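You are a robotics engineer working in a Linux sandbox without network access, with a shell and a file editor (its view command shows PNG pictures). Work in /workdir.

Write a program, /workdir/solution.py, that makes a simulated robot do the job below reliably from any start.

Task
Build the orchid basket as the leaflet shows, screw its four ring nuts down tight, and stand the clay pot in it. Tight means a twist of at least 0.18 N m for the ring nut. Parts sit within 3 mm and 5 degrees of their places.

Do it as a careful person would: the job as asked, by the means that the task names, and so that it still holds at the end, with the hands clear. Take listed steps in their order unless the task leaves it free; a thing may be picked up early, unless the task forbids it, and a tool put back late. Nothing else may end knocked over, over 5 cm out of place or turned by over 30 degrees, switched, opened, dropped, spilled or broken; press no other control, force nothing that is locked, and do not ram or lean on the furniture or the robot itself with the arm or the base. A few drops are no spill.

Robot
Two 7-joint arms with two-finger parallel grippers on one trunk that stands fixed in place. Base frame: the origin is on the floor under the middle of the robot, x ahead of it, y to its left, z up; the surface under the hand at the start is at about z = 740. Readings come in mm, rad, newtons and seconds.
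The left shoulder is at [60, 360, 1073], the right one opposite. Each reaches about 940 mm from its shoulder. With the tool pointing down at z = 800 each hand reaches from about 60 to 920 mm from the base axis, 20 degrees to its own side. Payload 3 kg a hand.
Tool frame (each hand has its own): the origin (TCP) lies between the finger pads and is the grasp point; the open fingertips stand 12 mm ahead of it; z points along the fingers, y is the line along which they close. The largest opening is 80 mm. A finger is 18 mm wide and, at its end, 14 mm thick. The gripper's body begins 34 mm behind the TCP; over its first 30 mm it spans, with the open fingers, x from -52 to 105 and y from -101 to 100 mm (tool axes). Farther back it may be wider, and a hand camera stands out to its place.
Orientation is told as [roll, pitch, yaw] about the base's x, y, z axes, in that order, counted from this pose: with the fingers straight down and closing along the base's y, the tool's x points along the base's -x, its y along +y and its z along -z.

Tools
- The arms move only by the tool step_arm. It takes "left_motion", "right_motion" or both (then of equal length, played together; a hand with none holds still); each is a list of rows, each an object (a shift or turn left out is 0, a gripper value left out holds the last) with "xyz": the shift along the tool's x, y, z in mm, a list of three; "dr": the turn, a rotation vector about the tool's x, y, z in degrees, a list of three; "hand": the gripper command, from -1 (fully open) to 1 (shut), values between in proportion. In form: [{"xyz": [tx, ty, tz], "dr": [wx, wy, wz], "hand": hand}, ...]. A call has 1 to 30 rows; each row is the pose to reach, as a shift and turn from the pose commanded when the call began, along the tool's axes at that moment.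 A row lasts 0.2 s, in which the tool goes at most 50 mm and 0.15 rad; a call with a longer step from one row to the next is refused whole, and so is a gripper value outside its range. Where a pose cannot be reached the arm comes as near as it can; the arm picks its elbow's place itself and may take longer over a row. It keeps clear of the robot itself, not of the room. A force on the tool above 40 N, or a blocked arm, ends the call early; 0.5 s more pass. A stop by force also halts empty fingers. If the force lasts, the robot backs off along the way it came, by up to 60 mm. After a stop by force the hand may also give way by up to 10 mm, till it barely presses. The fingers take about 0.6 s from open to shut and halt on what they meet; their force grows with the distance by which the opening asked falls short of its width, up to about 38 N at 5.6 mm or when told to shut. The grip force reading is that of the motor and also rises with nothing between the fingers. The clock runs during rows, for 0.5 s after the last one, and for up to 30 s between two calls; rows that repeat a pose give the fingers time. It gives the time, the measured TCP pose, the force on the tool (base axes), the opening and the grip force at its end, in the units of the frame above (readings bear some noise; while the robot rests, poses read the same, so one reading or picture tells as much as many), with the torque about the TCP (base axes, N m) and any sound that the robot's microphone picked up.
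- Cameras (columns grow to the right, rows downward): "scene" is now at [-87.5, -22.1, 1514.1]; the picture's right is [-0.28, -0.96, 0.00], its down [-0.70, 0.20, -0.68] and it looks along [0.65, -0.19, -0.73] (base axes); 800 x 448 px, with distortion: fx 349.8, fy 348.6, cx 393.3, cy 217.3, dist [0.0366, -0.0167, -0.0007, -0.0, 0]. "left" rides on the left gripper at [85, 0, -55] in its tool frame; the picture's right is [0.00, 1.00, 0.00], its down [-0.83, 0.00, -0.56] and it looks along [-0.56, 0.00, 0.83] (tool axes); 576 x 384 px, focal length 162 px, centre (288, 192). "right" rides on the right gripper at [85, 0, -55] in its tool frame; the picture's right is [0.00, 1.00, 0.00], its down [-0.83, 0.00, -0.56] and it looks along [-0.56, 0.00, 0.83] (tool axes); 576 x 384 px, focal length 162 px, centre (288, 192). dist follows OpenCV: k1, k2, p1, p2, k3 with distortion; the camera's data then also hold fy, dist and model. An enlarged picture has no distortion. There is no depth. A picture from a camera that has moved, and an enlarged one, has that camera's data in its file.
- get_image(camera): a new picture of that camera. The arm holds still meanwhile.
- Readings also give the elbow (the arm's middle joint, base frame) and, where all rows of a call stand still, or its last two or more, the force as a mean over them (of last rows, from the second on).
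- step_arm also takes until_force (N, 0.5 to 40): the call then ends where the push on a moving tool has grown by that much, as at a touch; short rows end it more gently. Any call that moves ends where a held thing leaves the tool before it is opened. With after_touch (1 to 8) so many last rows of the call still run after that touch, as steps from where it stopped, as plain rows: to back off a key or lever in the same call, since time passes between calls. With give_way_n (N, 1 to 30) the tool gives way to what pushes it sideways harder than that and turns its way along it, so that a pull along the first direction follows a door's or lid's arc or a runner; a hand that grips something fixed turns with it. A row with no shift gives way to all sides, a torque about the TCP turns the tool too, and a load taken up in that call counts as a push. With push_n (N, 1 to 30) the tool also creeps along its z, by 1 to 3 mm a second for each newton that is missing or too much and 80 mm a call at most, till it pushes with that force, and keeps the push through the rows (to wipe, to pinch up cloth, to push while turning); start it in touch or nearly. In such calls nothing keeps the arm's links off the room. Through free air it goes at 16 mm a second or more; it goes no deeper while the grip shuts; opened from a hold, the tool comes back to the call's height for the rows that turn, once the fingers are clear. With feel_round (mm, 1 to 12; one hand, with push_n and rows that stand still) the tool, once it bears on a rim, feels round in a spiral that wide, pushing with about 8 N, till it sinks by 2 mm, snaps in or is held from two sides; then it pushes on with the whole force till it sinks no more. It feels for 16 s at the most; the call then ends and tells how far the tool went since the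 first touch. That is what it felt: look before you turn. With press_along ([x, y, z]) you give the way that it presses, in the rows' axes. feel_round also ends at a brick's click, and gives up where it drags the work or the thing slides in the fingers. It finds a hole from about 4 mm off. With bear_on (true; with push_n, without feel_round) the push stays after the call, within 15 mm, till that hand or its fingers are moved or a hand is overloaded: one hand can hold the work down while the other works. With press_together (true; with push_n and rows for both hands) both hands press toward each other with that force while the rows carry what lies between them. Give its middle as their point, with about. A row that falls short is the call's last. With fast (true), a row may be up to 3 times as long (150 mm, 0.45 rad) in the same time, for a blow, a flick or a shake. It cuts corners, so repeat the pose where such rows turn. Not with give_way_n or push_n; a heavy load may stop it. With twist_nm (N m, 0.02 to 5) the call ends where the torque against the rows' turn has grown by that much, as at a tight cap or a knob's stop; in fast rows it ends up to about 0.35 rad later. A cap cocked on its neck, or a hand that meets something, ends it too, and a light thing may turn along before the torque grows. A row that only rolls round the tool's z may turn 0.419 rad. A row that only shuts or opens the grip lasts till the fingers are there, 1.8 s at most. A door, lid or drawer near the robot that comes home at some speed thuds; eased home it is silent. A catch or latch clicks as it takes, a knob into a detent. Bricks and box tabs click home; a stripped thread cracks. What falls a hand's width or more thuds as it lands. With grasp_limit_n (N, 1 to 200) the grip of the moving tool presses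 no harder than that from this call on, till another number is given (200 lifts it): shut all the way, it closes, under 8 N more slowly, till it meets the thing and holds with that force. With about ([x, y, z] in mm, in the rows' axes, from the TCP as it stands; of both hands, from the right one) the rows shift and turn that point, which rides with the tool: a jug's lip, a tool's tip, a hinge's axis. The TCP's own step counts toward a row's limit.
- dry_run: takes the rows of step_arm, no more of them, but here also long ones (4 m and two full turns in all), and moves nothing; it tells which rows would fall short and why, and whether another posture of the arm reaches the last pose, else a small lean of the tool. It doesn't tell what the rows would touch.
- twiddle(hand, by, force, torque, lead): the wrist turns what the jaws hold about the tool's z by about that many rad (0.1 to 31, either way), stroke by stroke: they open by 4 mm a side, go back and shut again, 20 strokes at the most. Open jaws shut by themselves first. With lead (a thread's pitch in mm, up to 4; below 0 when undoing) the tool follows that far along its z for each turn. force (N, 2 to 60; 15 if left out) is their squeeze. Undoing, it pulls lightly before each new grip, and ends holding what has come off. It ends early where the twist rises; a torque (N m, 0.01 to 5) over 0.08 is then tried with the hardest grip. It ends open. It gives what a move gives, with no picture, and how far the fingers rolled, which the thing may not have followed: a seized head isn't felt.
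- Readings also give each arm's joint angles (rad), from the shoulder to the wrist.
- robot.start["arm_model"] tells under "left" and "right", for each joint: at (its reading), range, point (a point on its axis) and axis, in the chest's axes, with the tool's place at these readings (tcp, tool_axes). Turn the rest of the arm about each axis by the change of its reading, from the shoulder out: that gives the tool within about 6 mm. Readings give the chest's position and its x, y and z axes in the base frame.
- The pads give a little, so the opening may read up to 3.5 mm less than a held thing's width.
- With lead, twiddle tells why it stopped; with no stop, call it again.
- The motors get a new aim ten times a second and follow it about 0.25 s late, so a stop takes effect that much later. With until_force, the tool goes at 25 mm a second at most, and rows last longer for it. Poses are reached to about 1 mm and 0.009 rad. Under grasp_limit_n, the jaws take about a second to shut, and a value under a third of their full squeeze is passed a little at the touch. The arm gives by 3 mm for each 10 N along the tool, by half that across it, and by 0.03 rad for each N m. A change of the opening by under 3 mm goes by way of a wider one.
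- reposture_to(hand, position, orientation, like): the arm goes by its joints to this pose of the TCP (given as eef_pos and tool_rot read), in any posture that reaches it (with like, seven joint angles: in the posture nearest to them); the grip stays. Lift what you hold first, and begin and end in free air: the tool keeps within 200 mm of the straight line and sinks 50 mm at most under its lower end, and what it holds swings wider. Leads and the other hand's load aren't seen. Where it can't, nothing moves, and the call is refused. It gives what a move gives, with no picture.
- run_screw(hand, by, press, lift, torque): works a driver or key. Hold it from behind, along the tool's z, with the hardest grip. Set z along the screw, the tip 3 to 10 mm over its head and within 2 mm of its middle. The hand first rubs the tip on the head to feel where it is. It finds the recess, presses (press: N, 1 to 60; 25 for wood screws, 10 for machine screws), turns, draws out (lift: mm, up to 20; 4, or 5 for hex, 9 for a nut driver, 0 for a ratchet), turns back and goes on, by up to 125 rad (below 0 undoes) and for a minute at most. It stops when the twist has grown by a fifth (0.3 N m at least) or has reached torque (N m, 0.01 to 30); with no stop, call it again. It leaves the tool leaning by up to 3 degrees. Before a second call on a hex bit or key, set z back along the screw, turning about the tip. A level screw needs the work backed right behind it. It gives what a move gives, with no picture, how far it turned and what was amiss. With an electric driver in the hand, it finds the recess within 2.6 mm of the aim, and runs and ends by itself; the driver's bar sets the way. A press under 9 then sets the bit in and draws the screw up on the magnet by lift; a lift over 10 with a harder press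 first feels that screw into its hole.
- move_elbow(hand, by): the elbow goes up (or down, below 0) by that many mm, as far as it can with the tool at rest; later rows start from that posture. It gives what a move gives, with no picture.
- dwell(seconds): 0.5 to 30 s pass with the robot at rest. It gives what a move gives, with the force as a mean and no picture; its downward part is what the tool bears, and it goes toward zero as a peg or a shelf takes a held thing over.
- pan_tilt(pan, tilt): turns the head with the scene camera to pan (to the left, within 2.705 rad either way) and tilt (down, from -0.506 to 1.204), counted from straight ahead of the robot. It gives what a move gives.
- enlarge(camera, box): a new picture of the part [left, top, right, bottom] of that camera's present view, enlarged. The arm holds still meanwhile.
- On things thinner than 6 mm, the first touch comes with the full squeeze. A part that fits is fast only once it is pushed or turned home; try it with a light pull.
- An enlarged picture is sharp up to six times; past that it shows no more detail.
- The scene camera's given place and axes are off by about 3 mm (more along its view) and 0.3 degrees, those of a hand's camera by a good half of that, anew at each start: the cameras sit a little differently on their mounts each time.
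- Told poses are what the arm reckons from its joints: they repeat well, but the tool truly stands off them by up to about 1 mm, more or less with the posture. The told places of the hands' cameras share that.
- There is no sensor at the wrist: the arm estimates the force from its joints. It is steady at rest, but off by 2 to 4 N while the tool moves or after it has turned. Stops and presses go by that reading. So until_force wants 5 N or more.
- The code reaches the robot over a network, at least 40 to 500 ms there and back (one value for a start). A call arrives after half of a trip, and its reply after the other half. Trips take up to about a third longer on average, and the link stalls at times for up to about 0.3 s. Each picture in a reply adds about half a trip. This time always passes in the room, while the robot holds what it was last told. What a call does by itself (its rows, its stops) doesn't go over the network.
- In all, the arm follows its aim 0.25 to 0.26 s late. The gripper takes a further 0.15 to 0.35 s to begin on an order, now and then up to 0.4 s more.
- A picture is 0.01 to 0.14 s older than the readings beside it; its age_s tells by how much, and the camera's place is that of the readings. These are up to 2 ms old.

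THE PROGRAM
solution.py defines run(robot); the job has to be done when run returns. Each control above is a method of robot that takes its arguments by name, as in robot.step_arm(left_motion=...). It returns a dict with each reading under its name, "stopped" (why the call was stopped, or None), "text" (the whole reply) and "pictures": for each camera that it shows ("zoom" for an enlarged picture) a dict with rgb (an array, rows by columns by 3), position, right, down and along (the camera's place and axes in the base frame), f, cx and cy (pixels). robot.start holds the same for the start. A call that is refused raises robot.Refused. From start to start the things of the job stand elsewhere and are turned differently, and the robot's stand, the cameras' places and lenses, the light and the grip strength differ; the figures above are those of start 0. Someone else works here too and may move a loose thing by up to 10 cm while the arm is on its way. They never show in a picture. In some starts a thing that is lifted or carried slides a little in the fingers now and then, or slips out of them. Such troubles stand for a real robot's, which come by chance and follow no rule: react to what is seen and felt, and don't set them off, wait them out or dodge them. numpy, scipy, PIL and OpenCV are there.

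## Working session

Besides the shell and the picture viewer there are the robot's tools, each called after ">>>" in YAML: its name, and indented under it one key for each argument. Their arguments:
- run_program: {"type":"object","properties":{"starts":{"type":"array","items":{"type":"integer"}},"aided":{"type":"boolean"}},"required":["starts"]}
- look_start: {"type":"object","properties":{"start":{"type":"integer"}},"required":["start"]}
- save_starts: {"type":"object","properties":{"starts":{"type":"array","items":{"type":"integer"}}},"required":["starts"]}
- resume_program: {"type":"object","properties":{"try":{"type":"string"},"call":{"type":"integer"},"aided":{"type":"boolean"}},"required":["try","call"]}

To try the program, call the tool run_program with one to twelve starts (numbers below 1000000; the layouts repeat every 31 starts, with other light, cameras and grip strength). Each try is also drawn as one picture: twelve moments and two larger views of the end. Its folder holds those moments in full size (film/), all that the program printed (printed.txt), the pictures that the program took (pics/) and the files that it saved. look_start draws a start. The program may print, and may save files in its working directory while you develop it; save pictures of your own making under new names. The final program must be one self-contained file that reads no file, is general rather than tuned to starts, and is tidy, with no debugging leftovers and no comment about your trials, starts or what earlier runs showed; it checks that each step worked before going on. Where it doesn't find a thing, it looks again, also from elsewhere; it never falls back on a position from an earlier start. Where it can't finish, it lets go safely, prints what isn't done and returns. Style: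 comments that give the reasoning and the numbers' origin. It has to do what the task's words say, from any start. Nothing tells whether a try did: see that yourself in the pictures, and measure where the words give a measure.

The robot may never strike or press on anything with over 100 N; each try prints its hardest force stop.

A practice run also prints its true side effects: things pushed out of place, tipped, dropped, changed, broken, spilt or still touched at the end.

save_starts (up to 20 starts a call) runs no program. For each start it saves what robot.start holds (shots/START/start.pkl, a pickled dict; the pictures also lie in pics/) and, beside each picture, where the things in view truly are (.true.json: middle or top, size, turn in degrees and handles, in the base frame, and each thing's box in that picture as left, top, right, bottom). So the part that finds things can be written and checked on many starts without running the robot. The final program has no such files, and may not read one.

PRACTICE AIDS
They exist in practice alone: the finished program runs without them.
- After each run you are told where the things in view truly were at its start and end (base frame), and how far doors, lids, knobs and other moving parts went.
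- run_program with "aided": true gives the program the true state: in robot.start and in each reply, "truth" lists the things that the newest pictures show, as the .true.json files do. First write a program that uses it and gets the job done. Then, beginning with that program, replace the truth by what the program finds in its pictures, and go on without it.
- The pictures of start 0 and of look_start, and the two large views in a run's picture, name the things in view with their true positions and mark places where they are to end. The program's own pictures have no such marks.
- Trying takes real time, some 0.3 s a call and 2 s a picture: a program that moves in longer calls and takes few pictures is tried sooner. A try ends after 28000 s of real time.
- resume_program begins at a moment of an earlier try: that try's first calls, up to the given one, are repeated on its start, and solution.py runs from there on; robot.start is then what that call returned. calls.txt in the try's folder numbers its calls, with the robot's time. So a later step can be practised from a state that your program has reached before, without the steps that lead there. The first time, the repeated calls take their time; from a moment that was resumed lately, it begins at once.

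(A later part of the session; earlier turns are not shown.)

```bash
cd /workdir && cat dev/src/30_arm.py dev/src/35_grasps.py
```

```text
# ---------------------------------------------------------------- the arms
# The tool with its fingers straight down, closing along y; its camera is then on the
# robot's side and looks outward.
DOWN = np.diag([-1.0, 1.0, -1.0, 1.0])
ROW_MM, ROW_RAD = 45.0, 0.145       # just within a row's limits
TOUCH = 8.0         # N; the force reading itself wanders by 4 N while the tool moves
# Openings that tell of a part in the fingers: slats are 18 mm wide, rods and rings 6,
# a ring on edge 31, the pot's wall 5.
GRIPPED = {'dark': (14, 21), 'pale': (14, 21), 'nut': (3, 33), 'pot': (2.5, 12), 'floor': (3, 9)}
# What rides on the hand beside the gripper, in the tool frame: a small box, the
# camera, its bracket, and the flange with its bump.
HAND_FITTINGS = [(pose((-41, 0, -62)), (13, 18, 20)), (pose((93, 0, -65.5)), (19, 15, 18.5)),
                 (pose((55, 0, -82), (0, -0.38, 0)), (30, 12, 7)),
                 (pose((0, 0, -140)), (45, 45, 30)), (pose((0, 0, -135)), (25, 93, 25))]


@functools.lru_cache(maxsize=None)
def hand_solids(opening):
    """The hand in the tool frame.  All but the fingers is grown by 4 mm, so that it
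    keeps further off than they must."""
    body, *fingers = [(pose(middle), half) for middle, half in hand_boxes(opening)]
    return fingers + grown([body] + HAND_FITTINGS, 4)


def tool_at(x, y, z, yaw):
    return flat(x, y, z, yaw) @ DOWN


def raised(frame, height):
    return pose(height * UP) @ frame


def at_height(frame, z):
    return raised(frame, z - frame[2, 3])


def between(start, goal, spin=None):
    """Poses from start to goal, a row apart.  spin: how far to turn about the vertical
    on the way, which may be the long way round."""
    spin = wrap(yaw_of(goal) - yaw_of(start)) if spin is None else spin
    shift = goal[:3, 3] - start[:3, 3]
    lean = turn_of(inverse(start) @ pose(turn=-spin * UP) @ goal)
    count = math.ceil(max(np.linalg.norm(shift) / ROW_MM,
                          (abs(spin) + np.linalg.norm(lean)) / ROW_RAD, 1e-6))
    shares = np.arange(1, count + 1)[:, None] / count
    poses = np.tile(np.eye(4), (count, 1, 1))
    poses[:, :3, :3] = Rotation.from_rotvec(shares * spin * UP).as_matrix() @ start[:3, :3] \
        @ Rotation.from_rotvec(shares * lean).as_matrix()
    poses[:, :3, 3] = start[:3, 3] + shares * shift
    return list(poses)


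class Linkage:
    """An arm's joints, from the model that the robot gives."""

    def __init__(self, start, side):
        model = start['arm_model'][side]
        chest = pose(start['chest position'])
        chest[:3, :3] = np.array(start['chest axes']).T
        self.zero, self.limits = np.array(model['at']), np.array(model['range'])
        self.points = apply(chest, model['point'])
        self.axes = np.array(model['axis']) @ chest[:3, :3].T
        self.axes /= np.linalg.norm(self.axes, axis=1, keepdims=True)
        self.tool = pose(model['tcp'])
        self.tool[:3, :3] = np.array(model['tool_axes']).T
        self.tool = chest @ self.tool
        self.shoulder = self.points[0]
        self.sense = np.sign(self.axes[0, 2])   # the left arm mirrors the right one

    def chain(self, joints):
        """The tool's pose, and each joint's point and axis."""
        turns = Rotation.from_rotvec(self.axes * (joints - self.zero)[:, None]).as_matrix()
        frame, points, axes = np.eye(4), np.empty((7, 3)), np.empty((7, 3))
        for k, turn in enumerate(turns):
            points[k] = frame[:3, :3] @ self.points[k] + frame[:3, 3]
            axes[k] = frame[:3, :3] @ self.axes[k]
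            frame[:3, :3] = frame[:3, :3] @ turn
            frame[:3, 3] = points[k] - frame[:3, :3] @ self.points[k]
        return frame @ self.tool, points, axes

    def step(self, joints, goal):
        """The posture at a pose close by.  The robot gets there by the least motion of
        its joints, and so does this.  None at the end of the reach or of a joint."""
        for _ in range(8):
            tool, points, axes = self.chain(joints)
            error = np.append((goal - tool)[:3, 3] / 1000, turn_of(goal @ inverse(tool)))
            if np.abs(error[:3]).max() < 1e-3 and np.abs(error[3:]).max() < 5e-3:
                free = (joints > self.limits[:, 0] + 0.15) & (joints < self.limits[:, 1] - 0.15)
                # The elbow is straight at 0.47, the wrist at 0; there the arm loses its way.
                return joints if free.all() and joints[3] > 0.75 and joints[5] > 0.15 else None
            rates = np.vstack([np.cross(axes, tool[:3, 3] - points).T / 1000, axes.T])
            change = rates.T @ np.linalg.solve(rates @ rates.T + 1e-5 * np.eye(6), error)
            joints = joints + change * min(1, 0.4 / np.abs(change).max())
        return None

    def follow(self, joints, poses):
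        """The postures along a path, or None if it cannot be followed."""
        postures = []
        for goal in poses:
            joints = self.step(joints, goal)
            if joints is None:
                return None
            postures.append(joints)
        return postures

    def spans(self, tool):
        """A quick test of the reach.  The wrist lies 207 mm behind the TCP and 88 mm off
        the tool's axis; it may be 710 mm from the shoulder, and must pass it at 270."""
        behind = tool[:3, 3] - 207 * tool[:3, 2] - self.shoulder
        x, y, z = behind @ tool[:3, :3]
        return math.hypot(math.hypot(x, y) - 88, z) < 710 and abs(self.roll(tool)) < 2.55 \
            and math.hypot(math.hypot(*behind[:2]) - 88, max(behind[2], 0)) > 270

    def bearing(self, point):
        return math.atan2(point[1] - self.shoulder[1], point[0] - self.shoulder[0])

    def easy_yaw(self, point):
        """The yaw of the tool over a point that has the last joint in mid range."""
        return self.bearing(point) - self.sense * self.limits[6].mean()

    def roll(self, tool):
        """About how far from mid range the last joint is at a pose."""
        return wrap(self.easy_yaw(tool[:3, 3]) - yaw_of(tool @ DOWN))

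    def upright(self, tool, swing=0.0):
        """The posture at a pose with the elbow over the arm, or swung to its left."""
        joints = np.array([0, 0.5, 0, 1.7, 0, 0.95, self.limits[6].mean()])
        joints[[0, 2, 6]] += self.sense * np.array(
            [self.bearing(tool[:3, 3]) + swing, -swing, self.roll(tool)])
        postures = self.follow(joints, between(self.chain(joints)[0], tool)[::-3][::-1])
        return postures[-1] if postures else None

    def solids(self, joints):
        """Boxes round the elbow, the forearm (it bulges inward) and the wrist's two joints."""
        _, points, axes = self.chain(joints)
        forearm, inward, down = self.sense * axes[4:]

        def box(middle, along, across, half):
            frame = pose(middle)
            frame[:3, :3] = np.column_stack([along, across, np.cross(along, across)])
            return frame, half
        return [box(points[3], forearm, axes[3], (65, 111, 65)),
                box(points[4] - 150 * forearm + 37 * inward, forearm, inward, (150, 93, 55)),
                box(points[5] + 37 * inward, down, inward, (48, 93, 48)),
                box(points[6] - 92 * down, down, inward, (95, 50, 50))]


class Arm:
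    """One arm: its readings, the pose last asked of it, and its plain moves."""

    def __init__(self, robot, side):
        self.robot, self.side = robot, side
        self.linkage = Linkage(robot.start, side)
        self.read(robot.start)
        self.aim = self.tool.copy()
        self.camera_error = None            # in the tool frame, once it is measured
        self.part, self.held = None, None   # what it holds, and its pose in the tool frame

    def read(self, reply):
        def value(name):
            return np.array(reply[f'{self.side}_{name}'])
        self.tool = pose(value('eef_pos'))
        self.tool[:3, :3] = Rotation.from_euler('xyz', value('tool_rot')).as_matrix() @ DOWN[:3, :3]
        self.joints, self.opening = value('joint angles'), float(value('opening'))
        self.force, self.torque = value('ft_force'), value('ft_torque')

    def load(self):
        return Part(self.part.kind, self.held).solids() if self.part else []

    def solids(self):
        return placed(self.tool, hand_solids(self.opening)) + self.linkage.solids(self.joints)

    def rows(self, poses):
        moves = [inverse(self.aim) @ goal for goal in poses]
        return [{'xyz': move[:3, 3].tolist(), 'dr': np.degrees(turn_of(move)).tolist()}
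                for move in moves]

    def play(self, rows, **options):
        """Run rows, and tell why they were stopped, if they were."""
        reply = self.robot.step_arm(**{self.side + '_motion': rows}, **options)
        self.read(reply)
        return reply['stopped']

    def is_at(self, goal, mm, rad):
        error = inverse(goal) @ self.tool
        return np.linalg.norm(error[:3, 3]) < mm and np.linalg.norm(turn_of(error)) < rad

    def run(self, poses, opening=None):
        """Follow a path through free air."""
        for first in range(0, len(poses), 30):
            part = poses[first:first + 30]
            rows = self.rows(part)
            if opening is not None:
                rows[0]['hand'] = 1 - opening / 40
            stopped = self.play(rows)
            # Rows count from the pose last asked for; where the tool is not there,
            # that pose is no longer known and the measured one stands in for it.
            self.aim = part[-1] if not stopped and self.is_at(part[-1], 2, 0.015) else self.tool
            if stopped or not self.is_at(part[-1], 12, 0.06):
                raise Trouble(f'the {self.side} arm did not arrive ({stopped})')

    def move(self, goal, opening=None):
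        self.run(between(self.aim, goal), opening)

    def settle(self):
        """Take out the millimetre or so by which the tool stands off its aim."""
        goal, self.aim = self.aim, self.tool
        self.move(goal)

    def feel(self, goal, force=TOUCH):
        """Go straight and slowly to goal; True if a touch ended the move before."""
        start, poses = self.aim, between(self.aim, goal)
        stopped = self.play(self.rows(poses), until_force=force)
        self.aim = goal.copy()
        if stopped:     # the aim then lies on the line, as far along as the tool got
            way = (goal - start)[:3, 3]
            share = (self.tool - start)[:3, 3] @ way / (way @ way)
            self.aim[:3, 3] = start[:3, 3] + share * way
        if not self.is_at(self.aim, 3, 0.02):
            self.aim = self.tool
        return bool(stopped) or not self.is_at(goal, 4, 0.05)

    def grip(self, opening):
        """Open the fingers to a width; 0 shuts them with their full force."""
        self.play([{'hand': 1 - opening / 40}])

    def holds(self):
        """Whether the opening is that of the part which it has taken."""
        return self.part is not None and GRIPPED[self.part.kind][0] < self.opening < GRIPPED[self.part.kind][1]

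    def reposture(self, joints):
        """Swing the elbow, in steps so small that the tool hardly leaves its place."""
        orientation = Rotation.from_matrix((self.aim @ DOWN)[:3, :3]).as_euler('xyz').tolist()
        count = math.ceil(np.abs(joints - self.joints).max() / 0.35)
        for like in np.linspace(self.joints, joints, count + 1)[1:]:
            reply = self.robot.reposture_to(hand=self.side, position=self.aim[:3, 3].tolist(),
                                            orientation=orientation, like=like.tolist())
            self.read(reply)
            if reply['stopped']:
                self.aim = self.tool
                raise Trouble(f'the {self.side} elbow did not swing ({reply["stopped"]})')

    def picture(self, box):
        picture = self.robot.enlarge(camera=self.side, box=box)['pictures']['zoom']
        view = View(picture, [(self.tool, hand_boxes(self.opening))])
        if self.camera_error is not None:
            view.eye -= self.tool[:3, :3] @ self.camera_error
        if self.part:
            view.screens.append((self.tool @ self.held, SHAPES[self.part.kind].boxes))
        return view

    def look_at(self, points, margin=6):
        """A picture enlarged to these points (camera data as in the task)."""
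        x, y, z = (apply(inverse(self.tool), points) - (85, 0, -55)).T
        depth = np.maximum(0.829 * z - 0.559 * x, 10)
        pixels = (288, 192) + 162 * np.column_stack([y, -0.829 * x - 0.559 * z]) / depth[:, None]
        low = np.clip(pixels.min(0) - margin, 0, (576, 335))    # lower down is the gripper
        high = np.clip(pixels.max(0) + margin, 0, (576, 335))
        height = 2 * math.ceil(min(max((high - low)[0] / 1.5, (high - low)[1], 64), 384) / 2)
        size = np.array([height * 3 // 2, height])
        corner = np.clip((low + high - size) / 2, 0, (576, 384) - size).astype(int)
        return self.picture([*corner.tolist(), *(corner + size).tolist()])


# ---------------------------------------------------------------- ways to take a part
RESTING = {'dark': SLAT[2], 'pale': SLAT[2], 'nut': 0, 'pot': 0, 'floor': 0}    # origin heights
FLIPS = (0, math.pi)
PITCHES = np.arange(-5, 6) * 0.14      # a hand that leans toward its shoulder reaches further
FINGERS = 6     # so many of the hand's boxes, the first ones, are its fingers


class Grasp:
    """A way to take a part, in the part's own frame.

    The fingers close across heading at point, with the hand pitched about the line
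    on which they close.  They may come rolled or twisted, as shutting turns the part
    into line: tool is the pose to go to, hold the one after shutting.
    """

    def __init__(self, cost, point, heading, opening, pitch=0, roll=0, twist=0):
        self.cost, self.opening = cost, opening
        base, lean = flat(*point, heading), pose(turn=(0, pitch, 0)) @ DOWN
        self.hold = base @ lean
        self.tool = base @ pose(turn=(0, 0, twist)) @ pose(turn=(roll, 0, 0)) @ lean
        self.solids = placed(self.tool, hand_solids(opening))


def tip_depth(pitch):
    """How far the lowest edge of a pitched finger lies under the TCP."""
    return 12 * math.cos(pitch) + 9.5 * abs(math.sin(pitch))


def slat_grasps():
    """Only an upright hand near the middle fits between the rods; one rod then passes
    inside the camera, which leaves more room with the hand 4 to 14 mm off toward it.
    The fingertips stay 3.5 mm over the table, and open by 4.5 mm a side, or by 2.5."""
    def grasp(along, flip, opening, pitch=0):
        point = (-along * math.cos(flip), 0, 3.5 - SLAT[2] + tip_depth(pitch))
        return Grasp(abs(along) / 10 + 8 * abs(pitch) + (27 - opening), point, flip, opening, pitch)
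    direct = [grasp(*choice) for choice in itertools.product((4, 14), FLIPS, (27, 23))]
    other = [grasp(*choice) for choice in itertools.product(
        (0, -30, 30, -48, 48, -62, 62), FLIPS, (27, 23), PITCHES)]
    return direct, other


def slat_presses():
    """The hand is 200 mm wide, too wide for a slat that lies along the leaflet or the
    wall.  Such a slat, or one out of reach, is drawn out under the shut fingertips,
    which cling to it better than the table does.  They bear on its trailing side, as
    on the leading one they would roll it over."""
    presses = []
    for along, across, heading, pitch in itertools.product(
            (0, -22, 22, -44, 44, -66, 66), (-3.5, 3.5), np.arange(20) * math.pi / 10, PITCHES):
        edge = 9.5 * np.sign(pitch) * math.cos(pitch) - 12 * math.sin(pitch)
        point = (along - edge * math.cos(heading), across - edge * math.sin(heading),
                 SLAT[2] + tip_depth(pitch))
        presses.append(Grasp(abs(along) / 20 + 12 * abs(pitch), point, heading, 0, pitch))
        presses[-1].across = across
    return presses


def nut_grasps():
    """The pads lie flat on the ring.  From up to 0.5 rad askew they turn it into line;
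    from further they may pinch it on edge, which will do to set it down elsewhere."""
    def grasp(flip, twist, pitch=0):
        return Grasp(4 * abs(twist) + 8 * abs(pitch), (0, 0, RING_AT + 1.5), flip,
                     24 + 18 * abs(math.sin(twist)), pitch, twist=twist)
    direct = [grasp(*choice) for choice in itertools.product(FLIPS, np.linspace(-0.5, 0.5, 5))]
    other = [grasp(*choice) for choice in itertools.product(
        FLIPS, np.linspace(-1.5, 1.5, 17), PITCHES)]
    return direct, other


def pot_grasps():
    """The pot is wider than the hand opens, so it is held by its wall, just under the
    rim.  A hand that leans out from the pot tips it up off the table as it shuts."""
    def grasp(around, flip, roll, pitch=0):
        point = (-47.5 * math.sin(around), 47.5 * math.cos(around), POT_HEIGHT - 6)
        return Grasp(20 * roll + 12 * abs(pitch), point, around + flip, 24, pitch,
                     roll=-roll * math.cos(flip))
    choices = list(itertools.product(np.arange(24) * math.pi / 12, FLIPS, (0, 0.12, 0.24)))
    return ([grasp(*choice) for choice in choices],
            [grasp(*choice, pitch) for choice in choices for pitch in PITCHES[1::2]])


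def floor_grasps():
    """The floor hangs level from one rod if the fingers close along its diagonal."""
    return [Grasp(0, rod + (ROD_TOP - 25) * UP, math.atan2(rod[1], rod[0]) + flip + math.pi / 2, 24)
            for rod in RODS for flip in FLIPS]


@functools.lru_cache(maxsize=None)
def grasps_for(kind):
    """A kind's grasps by their use: 'direct' ones hold it as it goes on the basket,
    'other' ones will do to set it down elsewhere, and a 'press' to draw it along."""
    if kind in LAYERS:
        uses = [*slat_grasps(), slat_presses()]
    elif kind == 'floor':
        uses = [[], floor_grasps(), []]
    else:
        uses = [*(nut_grasps() if kind == 'nut' else pot_grasps()), []]
    own = Part(kind, np.eye(4)).solids() + [(pose(-(RESTING[kind] + 50) * UP), (500, 500, 50))]
    return {use: [grasp for grasp in grasps if clearance(grasp.solids[FINGERS:], own) > 0]
            for use, grasps in zip(('direct', 'other', 'press'), uses)}
```

```bash
cd /workdir && cat dev/src/40_plan.py dev/src/50_hands.py
```

```text
# ---------------------------------------------------------------- planning
HOVER = TABLE + 150     # the TCP's height for looking and travelling, over rods and pot
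SWINGS = (0, 0.3, -0.3, 0.6, -0.6)      # of the elbow, about the line to the wrist
# Where an arm waits while the other works: by its own shoulder, high over the table.
PARKED = {'left': tool_at(380, 450, 1050, 0), 'right': tool_at(380, -370, 1100, 0)}
HEAD = (pose((-60, 0, 1450)), (130, 110, 170))      # the robot's own, round its camera


class Move:
    """A part, the arm and grasp to take it with, and where to set it down, if at all."""

    def __init__(self, arm, part, grasp, spot=None):
        self.arm, self.part, self.grasp, self.spot = arm, part, grasp, spot
        self.cost, self.joints = grasp.cost, None

    def tool(self):
        return self.part.frame @ self.grasp.tool

    def hand(self):
        """Boxes round the hand and its arm, at the part."""
        return placed(self.part.frame, self.grasp.solids) + self.arm.linkage.solids(self.joints)

    def solids(self):
        """The room that it takes to get the part off its place."""
        if self.grasp.opening:
            return self.hand()
        pull = (self.spot - self.part.frame)[:3, 3]
        return swept(self.hand(), pull) + swept(grown(self.part.solids(), 3), pull)[1:]


def swept(solids, shift):
    count = math.ceil(np.linalg.norm(shift) / 20)
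    return [solid for step in np.linspace(0 * shift, shift, count + 1)
            for solid in placed(pose(step), solids)]


def work_room(basket):
    """The room that the hands need at the basket: the fingers reach 22 mm beyond its
    sides, and the grippers' bodies, from 68 mm over the table on, 100 mm."""
    return [(basket @ pose(48 * UP), (102, 102, 48)), (basket @ pose(168 * UP), (180, 180, 100))]


def ways(linkage, start, goal):
    """Paths from start to goal: the straight one, then ones that run ever higher up,
    or that draw back to open space and turn the hand there."""
    def line(a, b):     # the way round that keeps the last joint within its range
        return between(a, b, linkage.roll(a) - linkage.roll(b)
                       + linkage.bearing(b[:3, 3]) - linkage.bearing(a[:3, 3]))
    yield line(start, goal)
    via = (500, math.copysign(180, linkage.shoulder[1]))
    for rise in (0, 50, 110):
        z = max(start[2, 3], goal[2, 3]) + rise
        turns = [tool_at(*via, z, linkage.easy_yaw(via) - linkage.roll(end)) for end in (start, goal)]
        for stops in ([at_height(start, z), at_height(goal, z)], turns,
                      [at_height(start, z), *turns, at_height(goal, z)]):
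            stops = [start, *stops, goal]
            yield [at for a, b in zip(stops, stops[1:]) for at in line(a, b)]


class Planner:
    """Works out grasps, free places and paths from what is known of the scene."""

    def __init__(self, scene, arms):
        self.scene, self.arms = scene, arms
        self.target = None  # where the basket is to go, while that is being cleared
        # Till the wall has been seen, it is taken to be just clear of the right arm.
        self.assumed_wall = min(arm.tool[1, 3] for arm in arms) - 125
        self.waiting = {arm: placed(PARKED[other.side], hand_solids(80))
                        + other.linkage.solids(other.linkage.upright(PARKED[other.side]))
                        for arm, other in (arms, arms[::-1])}

    def site(self):
        return self.scene.basket if self.target is None else self.target

    def room(self):
        """What must not be touched, grown by the error of its survey."""
        wall = self.assumed_wall if self.scene.wall is None else self.scene.wall
        return grown(self.scene.leaflets + self.scene.strangers, 3) \
            + [(pose((500, wall - 200, 1200)), (1500, 200, 1000))]

    def fixtures(self, part=None):
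        """The room and the basket, unless that is the part to be moved."""
        moving = part is not None and part.kind == 'floor'
        return self.room() + ([] if moving else self.scene.basket_solids())

    def obstacles(self, part=None):
        return self.fixtures(part) + [solid for other in self.scene.parts if other is not part
                                      for solid in other.solids()]

    def reaches(self, arm, tool, others):
        return self.posture(arm, tool, others) is not None

    def posture(self, arm, tool, others):
        """One in which the arm can come down to a pose, clear of others and the other arm."""
        if not (arm.linkage.spans(tool) and arm.linkage.spans(at_height(tool, HOVER))):
            return None
        others = others + grown(self.waiting[arm], 30) + [HEAD]
        for swing in SWINGS:
            low = arm.linkage.upright(tool, swing)
            rise = low is not None and arm.linkage.follow(low, between(tool, at_height(tool, HOVER)))
            if rise and clearance(arm.linkage.solids(low) + arm.linkage.solids(rise[-1]), others) > 5:
                return low
        return None

    def moves(self, part, use, arms, others):
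        """The grasps of one use that are clear of others and in reach, the best first."""
        grasps = [grasp for grasp in grasps_for(part.kind)[use]
                  if any(arm.linkage.spans(part.frame @ grasp.tool) for arm in arms)]
        gaps = clearances([grasp.solids for grasp in grasps], placed(inverse(part.frame), others))
        moves = []
        for (grasp, room), arm in itertools.product(zip(grasps, gaps), arms):
            if room > 0.5:
                move = Move(arm, part, grasp)
                stretch = gap(move.tool(), pose(arm.linkage.shoulder))
                move.cost += abs(stretch - 550) / 60 - 0.7 * min(room, 10)
                moves.append(move)
        for move in sorted(moves, key=lambda move: move.cost):
            move.joints = self.posture(move.arm, move.tool(), others)
            if move.joints is not None:
                yield move

    def first_move(self, part, uses, arms, others):
        return next((move for use in uses for move in self.moves(part, use, arms, others)), None)

    def can_take(self, part, spot, use, arms):
        """Whether a part could be taken from a spot, with the basket built beside it."""
        others = grown(self.obstacles(part) + [basket_solid(self.site())], (5, 5, 0))
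        return self.first_move(Part(part.kind, spot), [use], arms, others) is not None

    def free_spot(self, move, arms, keep_clear=()):
        """A pose near by where the move's part can be set down, with room for the
        fingers all round, and from where one of arms can take it directly."""
        part, others = move.part, self.obstacles(move.part)
        spots = [flat(x, y, TABLE + RESTING[part.kind], yaw_of(part.frame) + turn)
                 for x in np.arange(self.scene.front + 50, 800, 25) for y in range(-450, 300, 25)
                 for turn in np.arange(-3, 5) * math.pi / 4]
        spots = [spot for spot in spots if move.arm.linkage.spans(spot @ move.grasp.hold)]
        # The pot is tall enough to hinder the hand at parts well away from it.
        extra = 50 if part.kind == 'pot' else 0
        bounds = others + work_room(self.site()) + list(keep_clear) \
            + [(pose((self.scene.front - 500, 0, TABLE)), (500, 1000, 100))]
        gaps = clearances([grown(Part(part.kind, spot).solids(), (extra, extra, 0)) for spot in spots],
                          bounds) + extra
        ranked = [(gap(spot, part.frame) + 25 * abs(wrap(yaw_of(spot) - yaw_of(part.frame)))
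                   - 8 * min(room, 40 + extra), spot) for spot, room in zip(spots, gaps) if room > 22]
        hand = hand_solids(move.grasp.opening)
        for _, spot in sorted(ranked, key=lambda entry: entry[0])[:400]:
            tool = spot @ move.grasp.hold
            if clearance(placed(tool, hand), others) > 1 and self.reaches(move.arm, tool, others) \
                    and self.can_take(part, spot, 'direct', arms):
                return spot
        return None

    def shift(self, part, arms, keep_clear=(), depth=2):
        """The next move toward having a part where one of arms can take it directly:
        to carry it to a free spot, to draw it out, or to shift what is in its way."""
        others = self.obstacles(part)
        carries = [move for arm in self.arms
                   for move in itertools.islice(self.moves(part, 'other', [arm], others), 2)]
        for move in sorted(carries, key=lambda move: move.cost):
            move.spot = self.free_spot(move, arms, keep_clear)
            if move.spot is not None:
                return move
        move = None if carries else next(self.drags(part, arms, others), None)
        if move or not depth:
            return move
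        wishes = list(itertools.islice(self.moves(part, 'other', self.arms, self.fixtures()), 8)) \
            or list(itertools.islice(self.drags(part, arms, self.fixtures()), 4))
        for wish in sorted(wishes, key=lambda wish: len(self.in_way(wish.solids(), part))):
            for other in self.in_way(wish.solids(), part):
                move = self.shift(other, self.arms, [*keep_clear, *wish.solids()], depth - 1)
                if move:
                    return move
        return None

    def drags(self, part, arms, others):
        """Ways to draw a slat to where it can be taken, if possible directly."""
        presses = list(itertools.islice(self.moves(part, 'press', self.arms, others), 40))
        pulls = [length * np.array([-math.cos(angle), math.sin(angle), 0])
                 for length in (40, 70, 100, 130, 170) for angle in (0, 0.4, -0.4, 0.8, -0.8, 1.3, -1.3)]
        pulls = [pull for pull in pulls
                 if presses and clearance(swept(grown(part.solids(), 3), pull)[1:], others) > 0]
        for (use, takers), pull in itertools.product((('direct', arms), ('other', self.arms)), pulls):
            spot = pose(pull) @ part.frame
            if not self.first_move(Part(part.kind, spot), [use], takers, grown(others, (5, 5, 0))):
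                continue
            for press in presses:
                move = copy.copy(press)
                move.spot = spot
                if move.grasp.across * (pull @ part.frame[:3, 1]) <= 0 \
                        and clearance(move.solids(), others) > 0 \
                        and self.reaches(move.arm, spot @ move.grasp.tool, others):
                    yield move
                    break

    def in_way(self, solids, part=None):
        return [other for other in self.scene.parts
                if other is not part and clearance(other.solids(), solids) <= 0.5]

    def next_move(self, kind, arms):
        """How to go on with getting a part of this kind into the hand of one of arms.
        Parts near the basket go first, which makes room there."""
        parts = sorted(self.scene.loose(kind), key=lambda part: gap(part.frame, self.scene.basket))
        moves = itertools.chain(
            (self.first_move(part, ['direct'], arms, self.obstacles(part)) for part in parts),
            (self.shift(part, arms, depth=depth) for depth in (0, 2) for part in parts))
        return next(filter(None, moves), None)

    def workplace(self, basket):
        """Whether the basket stands well on the table there, with room for the hands,
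        and with its rods, 93 mm out, in easy reach of both arms."""
        return all(460 < gap(basket, pose(arm.linkage.shoulder)) < 690 for arm in self.arms) \
            and basket[0, 3] > self.scene.front + 130 and abs(basket[1, 3]) < 150 \
            and clearance(work_room(basket), self.room()) > 5

    def basket_spot(self):
        """The workplace for the basket at which the fewest parts are in its way or could
        no longer be taken, and those parts."""
        spots = [flat(x, y, TABLE, yaw_of(self.scene.basket))
                 for x in range(400, 660, 15) for y in range(-135, 150, 15)]
        spots = [spot for spot in spots if self.workplace(spot)]
        if not spots:
            raise Trouble('there is no place for the basket that both arms reach')
        towers = grown([basket_solid(spot, STACK_TOP + NUT_HEIGHT) for spot in spots], 8)
        blocked, costs = [], np.array([gap(spot, pose((520, 0, 0))) / 300 for spot in spots])
        for part in self.scene.parts:
            for use, cost in (('direct', 1), ('other', 3), ('press', 3)):
                moves = list(itertools.islice(self.moves(part, use, self.arms, self.room()), 6))
                if moves:
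                    break
            shut_in = [separations(move.hand(), towers).min(0) < 0 for move in moves]
            under = clearances([work_room(spot) for spot in spots], part.solids()) < 0
            blocked.append(under | (np.all(shut_in, 0) & bool(moves)))
            costs += cost * blocked[-1]
        best = costs.argmin()
        return spots[best], [part for part, flags in zip(self.scene.parts, blocked) if flags[best]]

    def route(self, arm, goal, then=()):
        """A clear path to goal, from which the arm can go on through the poses then.
        It comes in legs, each with the posture to take first, or None to keep the one."""
        others = self.obstacles(arm.part) + [solid for other in self.arms if other is not arm
                                             for solid in other.solids()]
        hand = hand_solids(arm.opening if arm.part else 80) + arm.load()
        linkage = arm.linkage
        if not linkage.spans(goal):
            return None

        def hand_room(poses):
            return clearances([placed(at, hand) for at in poses], others).min()

        def arm_room(postures):
            return clearance([solid for joints in postures for solid in linkage.solids(joints)],
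                             others + [HEAD])
        # Where an end of the path is itself tight, the rest may be as tight.
        hand_least = min(12, hand_room([arm.aim, goal])) - 1.5
        arm_least = min(0, arm_room([arm.joints]) - 3)

        def postures_along(joints, poses):
            """Clear postures along poses: going on from joints, or else such that the
            elbow stands well at the end or at the beginning."""
            starts = ((linkage.upright(poses[end], swing), 1 + 2 * end)
                      for swing in SWINGS for end in (-1, 0))
            for first, way in itertools.chain([(joints, 1)], starts):
                postures = first is not None and linkage.follow(first, poses[::way])
                if postures and abs(postures[::way][0][6] - joints[6]) < 1.5 \
                        and np.abs(np.array(postures)[:, 2]).max() < 1.3 and arm_room(postures) > arm_least:
                    return postures[::way]
            return None
        for path in ways(linkage, arm.aim, goal):
            if hand_room(path) < hand_least:
                continue
            # A long turn of the hand swings the elbow, which is then set right under way.
            route, joints, at = [], arm.joints, arm.aim
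            for first in range(0, len(path), 8):
                leg = path[first:first + 8]
                rest = list(then) if first + 8 >= len(path) else []
                postures = postures_along(joints, [at] + leg + rest)
                if postures is None:
                    break
                if np.abs(postures[0] - joints).max() > 0.05:
                    route.append((postures[0], leg))
                else:
                    posture, before = route.pop() if route else (None, [])
                    route.append((posture, before + leg))
                joints, at = postures[len(leg)], leg[-1]
            else:
                return route
        return None


# ---------------------------------------------------------------- handling parts
# How far a part is searched for round the place where it was last seen, along and
# about its own axes: on the table, and in the hand.
ON_TABLE = {'dark': (14, 9, 0, 0, 0, 0.09), 'pale': (14, 9, 0, 0, 0, 0.09),
            'pot': (14, 14, 0, 0, 0, 0), 'floor': (12, 12, 0, 0, 0, 0.09)}
IN_HAND = {'dark': (12, 1.5, 4, 0.01, 0.12, 0.015), 'pale': (12, 1.5, 4, 0.01, 0.12, 0.015),
           'nut': (6, 1.5, 3, 0.02, 0.2, 0.02), 'pot': (6, 6, 4, 0.12, 0.12, 0)}


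class Hands:
    """The two arms at work: to survey the table, and to take, set down and fetch parts."""

    def __init__(self, robot):
        self.arms = [Arm(robot, side) for side in ('right', 'left')]
        self.scene = Scene()
        self.planner = Planner(self.scene, self.arms)
        self.surveys = 0

    def go(self, arm, options):
        """Travel to the first of some (goal, poses that must be possible from there)
        to which there is a clear path, and give its number."""
        for number, (goal, then) in enumerate(options):
            route = self.planner.route(arm, goal, then)
            if route is None:
                continue
            for posture, leg in route:
                if posture is not None:
                    arm.reposture(posture)
                arm.run(leg, None if arm.part else 80)
                if arm.part and not arm.holds():
                    raise Trouble(f'the {arm.part.kind} part slipped out of the fingers')
            return number
        raise Trouble(f'the {arm.side} arm has no clear path')

    def park(self, arm):
        place = PARKED[arm.side]
        if np.linalg.norm((arm.aim - place)[:3, 3]) > 5:
            self.go(arm, [(place @ pose(turn=turn * UP), ()) for turn in (0, -0.8, 0.8, -1.6, 1.6)])

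    def travel(self, arm, options):
        """As go, once the other arm is out of the way."""
        for other in self.arms:
            if other is not arm:
                self.park(other)
        return self.go(arm, options)

    def survey(self):
        """Look over the table from about 380 mm up, near and far with each hand.  If a
        part is not seen, it may be hidden or in a glare: look from other places too."""
        views = []
        for _ in range(3):
            dx, dy = ((0, 0), (-45, 70), (30, -45), (-20, -30), (10, 40))[self.surveys % 5]
            self.surveys += 1
            for arm, y in zip(self.arms, (-260, 130)):
                for x, z, pitch in ((545, 1072, 0.3), (725, 1095, 0)):
                    self.travel(arm, [(pose((x + dx - back, y + dy, z), (0, pitch, 0)) @ DOWN, ())
                                      for back in (0, 50, 100)])
                    views.append(arm.picture([132, 27, 444, 235]))
            self.scene.survey(views)
            if self.scene.basket is not None and all(
                    len(self.scene.loose(kind)) == self.scene.to_place(kind) for kind in IN_HAND):
                return
        if self.scene.basket is None:
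            raise Trouble('the basket floor is not to be seen')

    def find_again(self, view, part):
        """Fit a part on the table anew; False if it is not where it was."""
        if part.kind == 'nut':
            frame, quality = fit_nut(view, part.frame, 9)
        else:
            frame, quality = fit(view, SHAPES[part.kind], part.frame, ON_TABLE[part.kind])
        # A slat's long edges fit even if it has slid along; its holes don't.
        if quality < GOOD_FIT or part.is_slat() and not Sighting(view).holes_up(frame):
            return False
        part.frame = frame
        return True

    def look_round(self, arm, part):
        """Measure a part and its neighbours from close by: things may have been moved."""
        view = arm.look_at(apply(part.frame, corners((0, 0, 10), (95, 95, 15))))
        if not self.find_again(view, part):
            raise Trouble(f'the {part.kind} part is not where it was')
        for other in self.scene.parts:
            if other is not part and view.shows(apply(other.frame, SHAPES[other.kind].points())).mean() > 0.6:
                self.find_again(view, other)

    def find_held(self, arm, view):
        """Measure how the part sits in the fingers, where it may have slid."""
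        bare = copy.copy(view)
        bare.screens = view.screens[:1]
        kind = arm.part.kind
        for scale in ((1, 1, 1, 1, 1, 1), (3, 1, 2, 1, 3, 1)):
            frame, quality = fit(bare, SHAPES[kind], arm.tool @ arm.held, np.multiply(IN_HAND[kind], scale))
            if quality > GOOD_FIT:
                arm.held = inverse(arm.tool) @ frame
                return
        raise Trouble(f'the {kind} part is not seen in the hand')

    def reach(self, move):
        """Bring the fingers down to a move's part.  False if a close look shows that the
        move has to be planned anew."""
        arm, part, planned = move.arm, move.part, move.tool()
        hover = at_height(planned, HOVER)
        then = between(hover, planned)
        if not move.grasp.opening:
            then += between(planned, move.spot @ move.grasp.tool)
        self.travel(arm, [(hover, then)])
        before = part.frame
        self.look_round(arm, part)
        if not move.grasp.opening:
            move.spot = move.spot @ inverse(before) @ part.frame
        if np.linalg.norm(turn_of(inverse(planned) @ move.tool())) > 0.2 \
                or clearance(move.solids(), self.planner.obstacles(part)) < -0.5:
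            return False
        arm.move(at_height(move.tool(), HOVER - 15), move.grasp.opening)
        arm.settle()
        if arm.feel(raised(move.tool(), 0 if move.grasp.opening else 6)):
            raise Trouble(f'the hand met something on its way down to the {part.kind} part')
        return True

    def take(self, move):
        arm = move.arm
        arm.grip(0)
        arm.part, arm.held = move.part, inverse(move.grasp.hold)
        if not arm.holds():
            arm.part = None
            raise Trouble(f'the fingers did not close on the {move.part.kind} part')
        arm.move(at_height(arm.aim, HOVER))
        if not arm.holds():
            raise Trouble(f'the {move.part.kind} part slipped out of the fingers')

    def let_go(self, arm, opening):
        """Open the fingers no wider than there is room for, and rise."""
        arm.grip(opening)
        arm.part = None
        arm.move(at_height(arm.aim, max(HOVER, arm.aim[2, 3] + 45)))

    def set_down(self, arm, spot, opening):
        tool = spot @ inverse(arm.held)
        hover = at_height(tool, HOVER)
        self.travel(arm, [(hover, between(hover, tool))])
        arm.feel(raised(tool, -1))
        if not arm.holds() or arm.tool[2, 3] > tool[2, 3] + 10:
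            raise Trouble(f'the {arm.part.kind} part did not come down on the table')
        arm.part.frame = spot
        self.let_go(arm, opening)

    def draw(self, move):
        """Draw a slat along.  The arm yields by 3 to 5 mm to the 8 N that this takes."""
        arm = move.arm
        if not arm.feel(raised(move.tool(), -5)):
            raise Trouble('the fingertips did not meet the slat')
        pressed = raised(arm.tool, -3)
        arm.aim = arm.tool
        pull = (move.spot - move.part.frame)[:3, 3]
        steps = np.linspace(0 * pull, pull, math.ceil(np.linalg.norm(pull) / 7) + 1)
        arm.run([pressed] + [pose(step) @ pressed for step in steps])
        move.part.frame = move.spot
        arm.aim = pose(pull) @ pressed
        arm.move(at_height(arm.aim, HOVER))

    def carry_out(self, move):
        """Do a move; False if it has to be planned anew."""
        if not self.reach(move):
            return False
        if not move.grasp.opening:
            self.draw(move)
            return True
        self.take(move)
        if move.spot is not None:
            self.set_down(move.arm, move.spot, move.grasp.opening)
        return True

    def fetch(self, kind):
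        """Get a part into the hand of an arm that can work at the basket; gives that arm."""
        arms = [arm for arm in self.arms
                if 440 < gap(self.scene.basket, pose(arm.linkage.shoulder)) < 715]
        for _ in range(10):
            move = self.planner.next_move(kind, arms)
            if move is None:
                break
            if self.carry_out(move) and move.spot is None:
                return move.arm
        raise Trouble(f'no {kind} part is to be had')
```

```bash
cd /workdir && cat dev/src/60_job.py
```

```text
# ---------------------------------------------------------------- the job
TIGHT = 0.3         # N m: the 0.18 asked for, and twice the error of the reading
PRESS = 25          # N on a nut being tightened: the table then holds the basket to 0.4 N m
STROKE = (-1.9, math.pi - 1.9)      # the wrist's roll at both ends of a half turn
CLEAR_OF_RING = 44  # an opening that passes round a ring of 31 mm


def roll_rows(angle, advance=0.0):
    """Rows that roll the tool about its own axis, and move it along that."""
    count = math.ceil(abs(angle) / 0.4)
    return [{'dr': [0, 0, math.degrees(angle) * k / count], 'xyz': [0, 0, advance * k / count]}
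            for k in range(1, count + 1)]


class Job(Hands):
    """The steps of the leaflet.  Each one checks its result, or raises Trouble."""

    def __init__(self, robot):
        super().__init__(robot)
        self.refused = robot.Refused
        self.sited = False      # whether the basket was carried to its place
        self.tight = set()      # rods whose nuts are tight
        self.centred = False    # whether the pot was seen in its place

    def look_at_basket(self, arm, span=ON_TABLE['floor']):
        """Measure the basket's place in a picture that also shows what the hand holds."""
        scene = self.scene
        points = apply(scene.basket, corners(ROD_TOP / 2 * UP, (85, 85, ROD_TOP / 2)))
        if arm.part:
            points = np.vstack([points, apply(arm.tool @ arm.held, SHAPES[arm.part.kind].points())])
        view = arm.look_at(points)
        view.screens += [(raised(scene.basket, FLOOR_TOP), SHAPES['pot'].boxes)] * scene.potted
        frame, quality = fit(view, basket_shape(scene.slats), scene.basket, span)
        if quality < GOOD_FIT:
            raise Trouble('the basket is not where it was')
        scene.basket = frame
        return view

    def site_basket(self):
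        """Clear a place that both arms reach, and carry the floor there by a rod."""
        planner = self.planner
        planner.target, blockers = planner.basket_spot()
        for _ in range(12):
            move = next(filter(None, (planner.shift(part, self.arms, depth=depth)
                                      for depth in (0, 2) for part in blockers)), None)
            if move is None:
                break
            if self.carry_out(move) and move.grasp.opening and move.part in blockers:
                blockers.remove(move.part)
        if planner.in_way(work_room(planner.target)):
            raise Trouble('the place for the basket is not clear')
        floor = Part('floor', self.scene.basket)
        others = planner.obstacles(floor)
        for move in planner.moves(floor, 'other', self.arms, others):
            move.spot = planner.target
            if planner.reaches(move.arm, move.spot @ move.grasp.hold, others) and self.carry_out(move):
                self.scene.basket, planner.target = floor.frame, None
                self.sited = True
                return
        raise Trouble('the basket floor cannot be carried')

    def calibrate(self):
        """A camera sits up to 3 mm off its told place.  That shows as twice the shift
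        between two sights of the basket with the hand turned half round."""
        arm = next(arm for arm in self.arms[::-1] if arm.camera_error is None)
        x, y, _ = middle = self.scene.basket[:3, 3]
        sights = []
        for turn in (-math.pi / 2, math.pi / 2):
            self.travel(arm, [(tool_at(x, y, HOVER + 10, arm.linkage.easy_yaw(middle) + turn), ())])
            self.look_at_basket(arm, (12, 12, 5, 0, 0, 0.09))
            sights.append(self.scene.basket[:3, 3])
        true = np.append(np.mean(sights, 0)[:2], TABLE)
        error = (sights[1] - true) @ arm.tool[:3, :3]
        self.scene.basket = flat(*true, yaw_of(self.scene.basket))
        if np.linalg.norm(error) > 7:
            raise Trouble('the basket moved between two looks')
        arm.camera_error = error

    def add_slat(self):
        scene = self.scene
        layer = len(scene.slats) // 2
        arm = self.fetch(LAYERS[layer])

        def seat(side, flip):
            return scene.basket @ slat_place(layer, side) @ flat(0, 0, 0, flip) @ inverse(arm.held)

        def between_rods(side, flip):
            """From here the camera sees all four rods beside the slat."""
            tool = seat(side, flip)
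            lookout = at_height(tool, HOVER + 5)
            lookout[:2, 3] = scene.basket[:2, 3]
            return lookout, between(lookout, at_height(tool, HOVER)) + between(at_height(tool, HOVER), tool)
        choices = [(side, flip) for side in (-1, 1) for flip in FLIPS if (layer, side) not in scene.slats]
        choices.sort(key=lambda choice: abs(arm.linkage.roll(seat(*choice))))
        choice = choices[self.travel(arm, [between_rods(*choice) for choice in choices])]
        for _ in range(3):
            self.find_held(arm, self.look_at_basket(arm))
            # Slid further than this, it would bring the camera or the hand down on a rod.
            if not -28 < arm.held[0, 3] < 1 or abs(arm.held[2, 0]) > 0.06:
                raise Trouble('the slat has slid in the fingers')
            goal = seat(*choice)
            on_tips = raised(goal, ROD_TOP - 16 * (layer + 1))
            arm.move(raised(on_tips, 25))
            arm.move(raised(on_tips, 7))
            arm.settle()
            # Lower than 39 mm a finger would meet the floor; the slat drops the rest.
            arm.feel(at_height(goal, max(goal[2, 3] - 1, TABLE + 39)))
            if not arm.holds():
                raise Trouble('the slat slipped out of the fingers')
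            if arm.tool[2, 3] < on_tips[2, 3] - 6:
                break
            arm.move(at_height(arm.aim, HOVER + 5))
            arm.move(between_rods(*choice)[0])
        else:
            raise Trouble('the slat does not go on the rods')
        lookout = between_rods(*choice)[0]
        scene.parts.remove(arm.part)
        self.let_go(arm, 27)
        arm.move(lookout, 80)
        view = self.look_at_basket(arm)
        place = scene.basket @ slat_place(layer, choice[0])
        frame, quality = fit(view, SHAPES['pale'], place, (2, 2, 8, 0, 0.08, 0.01))
        if quality < GOOD_FIT or abs(frame[2, 3] - place[2, 3]) > 3:
            raise Trouble('the slat is not seen in its place')
        scene.slats.append((layer, choice[0]))

    def rod_tip(self, rod):
        return apply(self.scene.basket, RODS[rod] + ROD_TOP * UP)

    def over_rod(self, arm, rod):
        """The hand over a rod at the start of a half turn, and the poses of that turn,
        with the 1 rad more that tightening may take."""
        x, y, z = tip = self.rod_tip(rod)
        yaw = arm.linkage.easy_yaw(tip) - STROKE[0]
        high, low = (tool_at(x, y, z + height, yaw) for height in (60, 20))
        return high, [low] + between(low, low @ pose(turn=(math.pi + 1) * UP), -math.pi - 1)

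    def add_nut(self):
        """Set a nut on a rod and give it the half turn that keeps it there."""
        scene = self.scene
        arm = self.fetch('nut')
        if arm.opening > 8:
            raise Trouble('the nut is pinched on edge')
        rods = sorted(set(range(len(RODS))) - set(scene.nuts),
                      key=lambda rod: abs(gap(pose(self.rod_tip(rod)), pose(arm.linkage.shoulder)) - 550))
        rod = rods[self.travel(arm, [self.over_rod(arm, rod) for rod in rods])]
        for _ in range(3):
            self.find_held(arm, self.look_at_basket(arm))
            if np.linalg.norm(arm.held[:2, 2]) > 0.15:
                raise Trouble('the nut has tipped in the fingers')
            on_tip = flat(*self.rod_tip(rod), yaw_of(arm.tool @ arm.held))
            arm.move(raised(on_tip, 6) @ inverse(arm.held))
            arm.settle()
            # The rod's tip enters by 2 mm; a nut that misses it comes down 9 mm.
            arm.feel(raised(on_tip, -7) @ inverse(arm.held), 6)
            if not arm.holds():
                raise Trouble('the nut slipped out of the fingers')
            if (arm.tool @ arm.held)[2, 3] > on_tip[2, 3] - 5:
                break
            arm.move(self.over_rod(arm, rod)[0])
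        else:
            raise Trouble('the nut does not go on the rod')
        arm.aim = arm.tool
        grip = inverse(on_tip) @ arm.aim
        arm.play(arm.rows([on_tip @ flat(0, 0, 0, -angle) @ grip
                           for angle in np.linspace(0, math.pi, 24)]), push_n=5)
        arm.aim = arm.tool
        scene.parts.remove(arm.part)
        scene.nuts.append(rod)
        self.let_go(arm, CLEAR_OF_RING)

    def find_nut(self, arm, rod):
        """The pose of the nut on a rod, seen from above."""
        self.look_at_basket(arm)
        place = pose(self.rod_tip(rod) - 5 * UP)
        view = arm.look_at(apply(place, corners(20 * UP, (25, 25, 30))))
        frame, quality = fit_nut(view, place, 2, 6)
        if quality < GOOD_FIT or gap(frame, place) > 3:
            self.scene.nuts.remove(rod)
            raise Trouble('the nut is not on its rod')
        return frame

    def turn_nut(self, arm, idle):
        """Turn the held nut to the end of a stroke, bearing down so that the basket stays.
        Gives the twist at the end.  Past its seat a nut gains 0.01 N m a degree."""
        def turn(angle, **options):
            stopped = arm.play(roll_rows(angle), push_n=PRESS, bear_on=True, **options)
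            arm.play([{}] * 4, push_n=PRESS, bear_on=True)
            return stopped, arm.torque[2] - idle
        for _ in range(12):
            left = STROKE[1] - arm.linkage.roll(arm.tool)
            stopped, twist = turn(left, twist_nm=0.25) if left > 0.15 else turn(0.12)
            while 0.1 < twist < TIGHT and arm.linkage.roll(arm.tool) < STROKE[1] + 0.9:
                stopped, twist = turn(0.14)
            if twist >= TIGHT or arm.linkage.roll(arm.tool) > STROKE[1] - 0.15:
                break
        return twist

    def tighten(self):
        """Run a nut down in half turns.  It goes 1 mm a turn, so 12 or so seat it."""
        rod = next(rod for rod in self.scene.nuts if rod not in self.tight)
        arm = min(self.arms, key=lambda arm: gap(arm.aim, pose(self.rod_tip(rod))))
        high, stroke = self.over_rod(arm, rod)
        self.travel(arm, [(high, stroke)])
        nut = self.find_nut(arm, rod)
        x, y, _ = self.rod_tip(rod)
        seated = TABLE + STACK_TOP + RING_AT + 1.5
        height = max(nut[2, 3] + RING_AT + 1.5, seated)
        yaw = yaw_of(high @ DOWN) + wrap(yaw_of(nut) - yaw_of(high @ DOWN) + 1, math.pi) - 1
        arm.move(tool_at(x, y, high[2, 3], yaw), CLEAR_OF_RING)
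        arm.settle()
        if arm.feel(tool_at(x, y, height, yaw)):
            raise Trouble('the hand met something on its way down to the nut')
        arm.grip(0)
        idle = 0.0
        for _ in range(24):
            if not 3 < arm.opening < 9:
                raise Trouble('the fingers did not close on the ring')
            before = arm.linkage.roll(arm.tool)
            if height > seated + 2.5:
                arm.play(roll_rows(STROKE[1] - before, 0.5) + roll_rows(STROKE[1] - before, 0.5)[-1:] * 3)
                idle = arm.torque[2]
            elif self.turn_nut(arm, idle) >= TIGHT:
                break
            height = max(height - (arm.linkage.roll(arm.tool) - before) / (2 * math.pi), seated)
            yaw = yaw_of(arm.tool @ DOWN)
            arm.grip(CLEAR_OF_RING)
            back = inverse(arm.tool) @ tool_at(x, y, height, yaw)
            rows = [dict(row, xyz=back[:3, 3].tolist()) for row in roll_rows(-math.pi)]
            arm.play(rows + [dict(rows[-1], hand=1)])
        else:
            raise Trouble('the nut does not come tight')
        arm.grip(CLEAR_OF_RING)
        arm.aim = arm.tool
        arm.move(at_height(arm.aim, high[2, 3]), 80)
        if self.find_nut(arm, rod)[2, 3] > TABLE + STACK_TOP + 3:
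            raise Trouble('the nut binds above its seat')
        self.tight.add(rod)

    def pot_seats(self, hold):
        """The tool's poses with the pot in its place and the fingers over a pale side,
        which is the lower one."""
        around = math.atan2(hold[1, 3], hold[0, 3])
        return [self.scene.basket @ flat(0, 0, FLOOR_TOP, side * math.pi / 2 - around) @ hold
                for side in (-1, 1)]

    def add_pot(self):
        scene = self.scene
        arm = self.fetch('pot')
        rise = STACK_TOP + NUT_HEIGHT + 20 - FLOOR_TOP      # the foot then clears the nuts
        side = self.travel(arm, [(raised(seat, rise), between(raised(seat, rise), seat))
                                 for seat in self.pot_seats(inverse(arm.held))])
        self.find_held(arm, self.look_at_basket(arm))
        seat = self.pot_seats(inverse(arm.held))[side]
        arm.move(raised(seat, rise - 10))
        arm.settle()
        arm.feel(raised(seat, -3))
        if not arm.holds() or arm.tool[2, 3] > seat[2, 3] + 5:
            raise Trouble('the pot did not come down on the floor')
        scene.parts.remove(arm.part)
        scene.potted = True
        self.let_go(arm, 24)

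    def centre_pot(self):
        scene = self.scene
        arm = min(self.arms, key=lambda arm: gap(arm.aim, scene.basket))
        x, y, _ = scene.basket[:3, 3]
        self.travel(arm, [(tool_at(x, y, HOVER + 70, yaw_of(arm.aim @ DOWN)), ())])
        view = self.look_at_basket(arm)
        view.screens.pop()
        place = raised(scene.basket, FLOOR_TOP)
        frame, quality = fit(view, SHAPES['pot'], place, (12, 12, 0, 0, 0, 0))
        print('pot off by', gap(frame, place), quality)
        self.centred = True

    def next_step(self):
        scene = self.scene
        if scene.basket is None:
            return self.survey
        if not self.sited:
            return self.site_basket
        if any(arm.camera_error is None for arm in self.arms):
            return self.calibrate
        if len(scene.slats) < 2 * len(LAYERS):
            return self.add_slat
        if len(self.tight) < len(scene.nuts):
            return self.tighten
        if len(scene.nuts) < len(RODS):
            return self.add_nut
        if not scene.potted:
            return self.add_pot
        return None if self.centred else self.centre_pot

    def free_hands(self):
        """Set down whatever is held, and raise the hands."""
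        for arm in self.arms:
            arm.aim = arm.tool
            if not arm.holds():
                if arm.tool[2, 3] < HOVER - 5:
                    self.let_go(arm, min(max(arm.opening + 9, 20), 80))
                arm.part = None
                continue
            arm.move(at_height(arm.aim, max(HOVER, arm.aim[2, 3])))
            grasp = copy.copy(grasps_for(arm.part.kind)['other'][0])
            grasp.hold, grasp.opening = inverse(arm.held), round(arm.opening) + 10
            spot = self.planner.free_spot(Move(arm, arm.part, grasp), self.arms)
            self.set_down(arm, arm.part.frame if spot is None else spot, grasp.opening)

    def work(self):
        failures = 0
        while self.next_step() and failures < 6:
            try:
                if failures:
                    self.free_hands()
                    self.survey()
                self.next_step()()
                failures = 0
            except (Trouble, self.refused) as trouble:
                print('Trying again:', trouble)
                failures += 1
        self.free_hands()
        for arm in self.arms:
            self.park(arm)


def run(robot):
    Job(robot).work()
```

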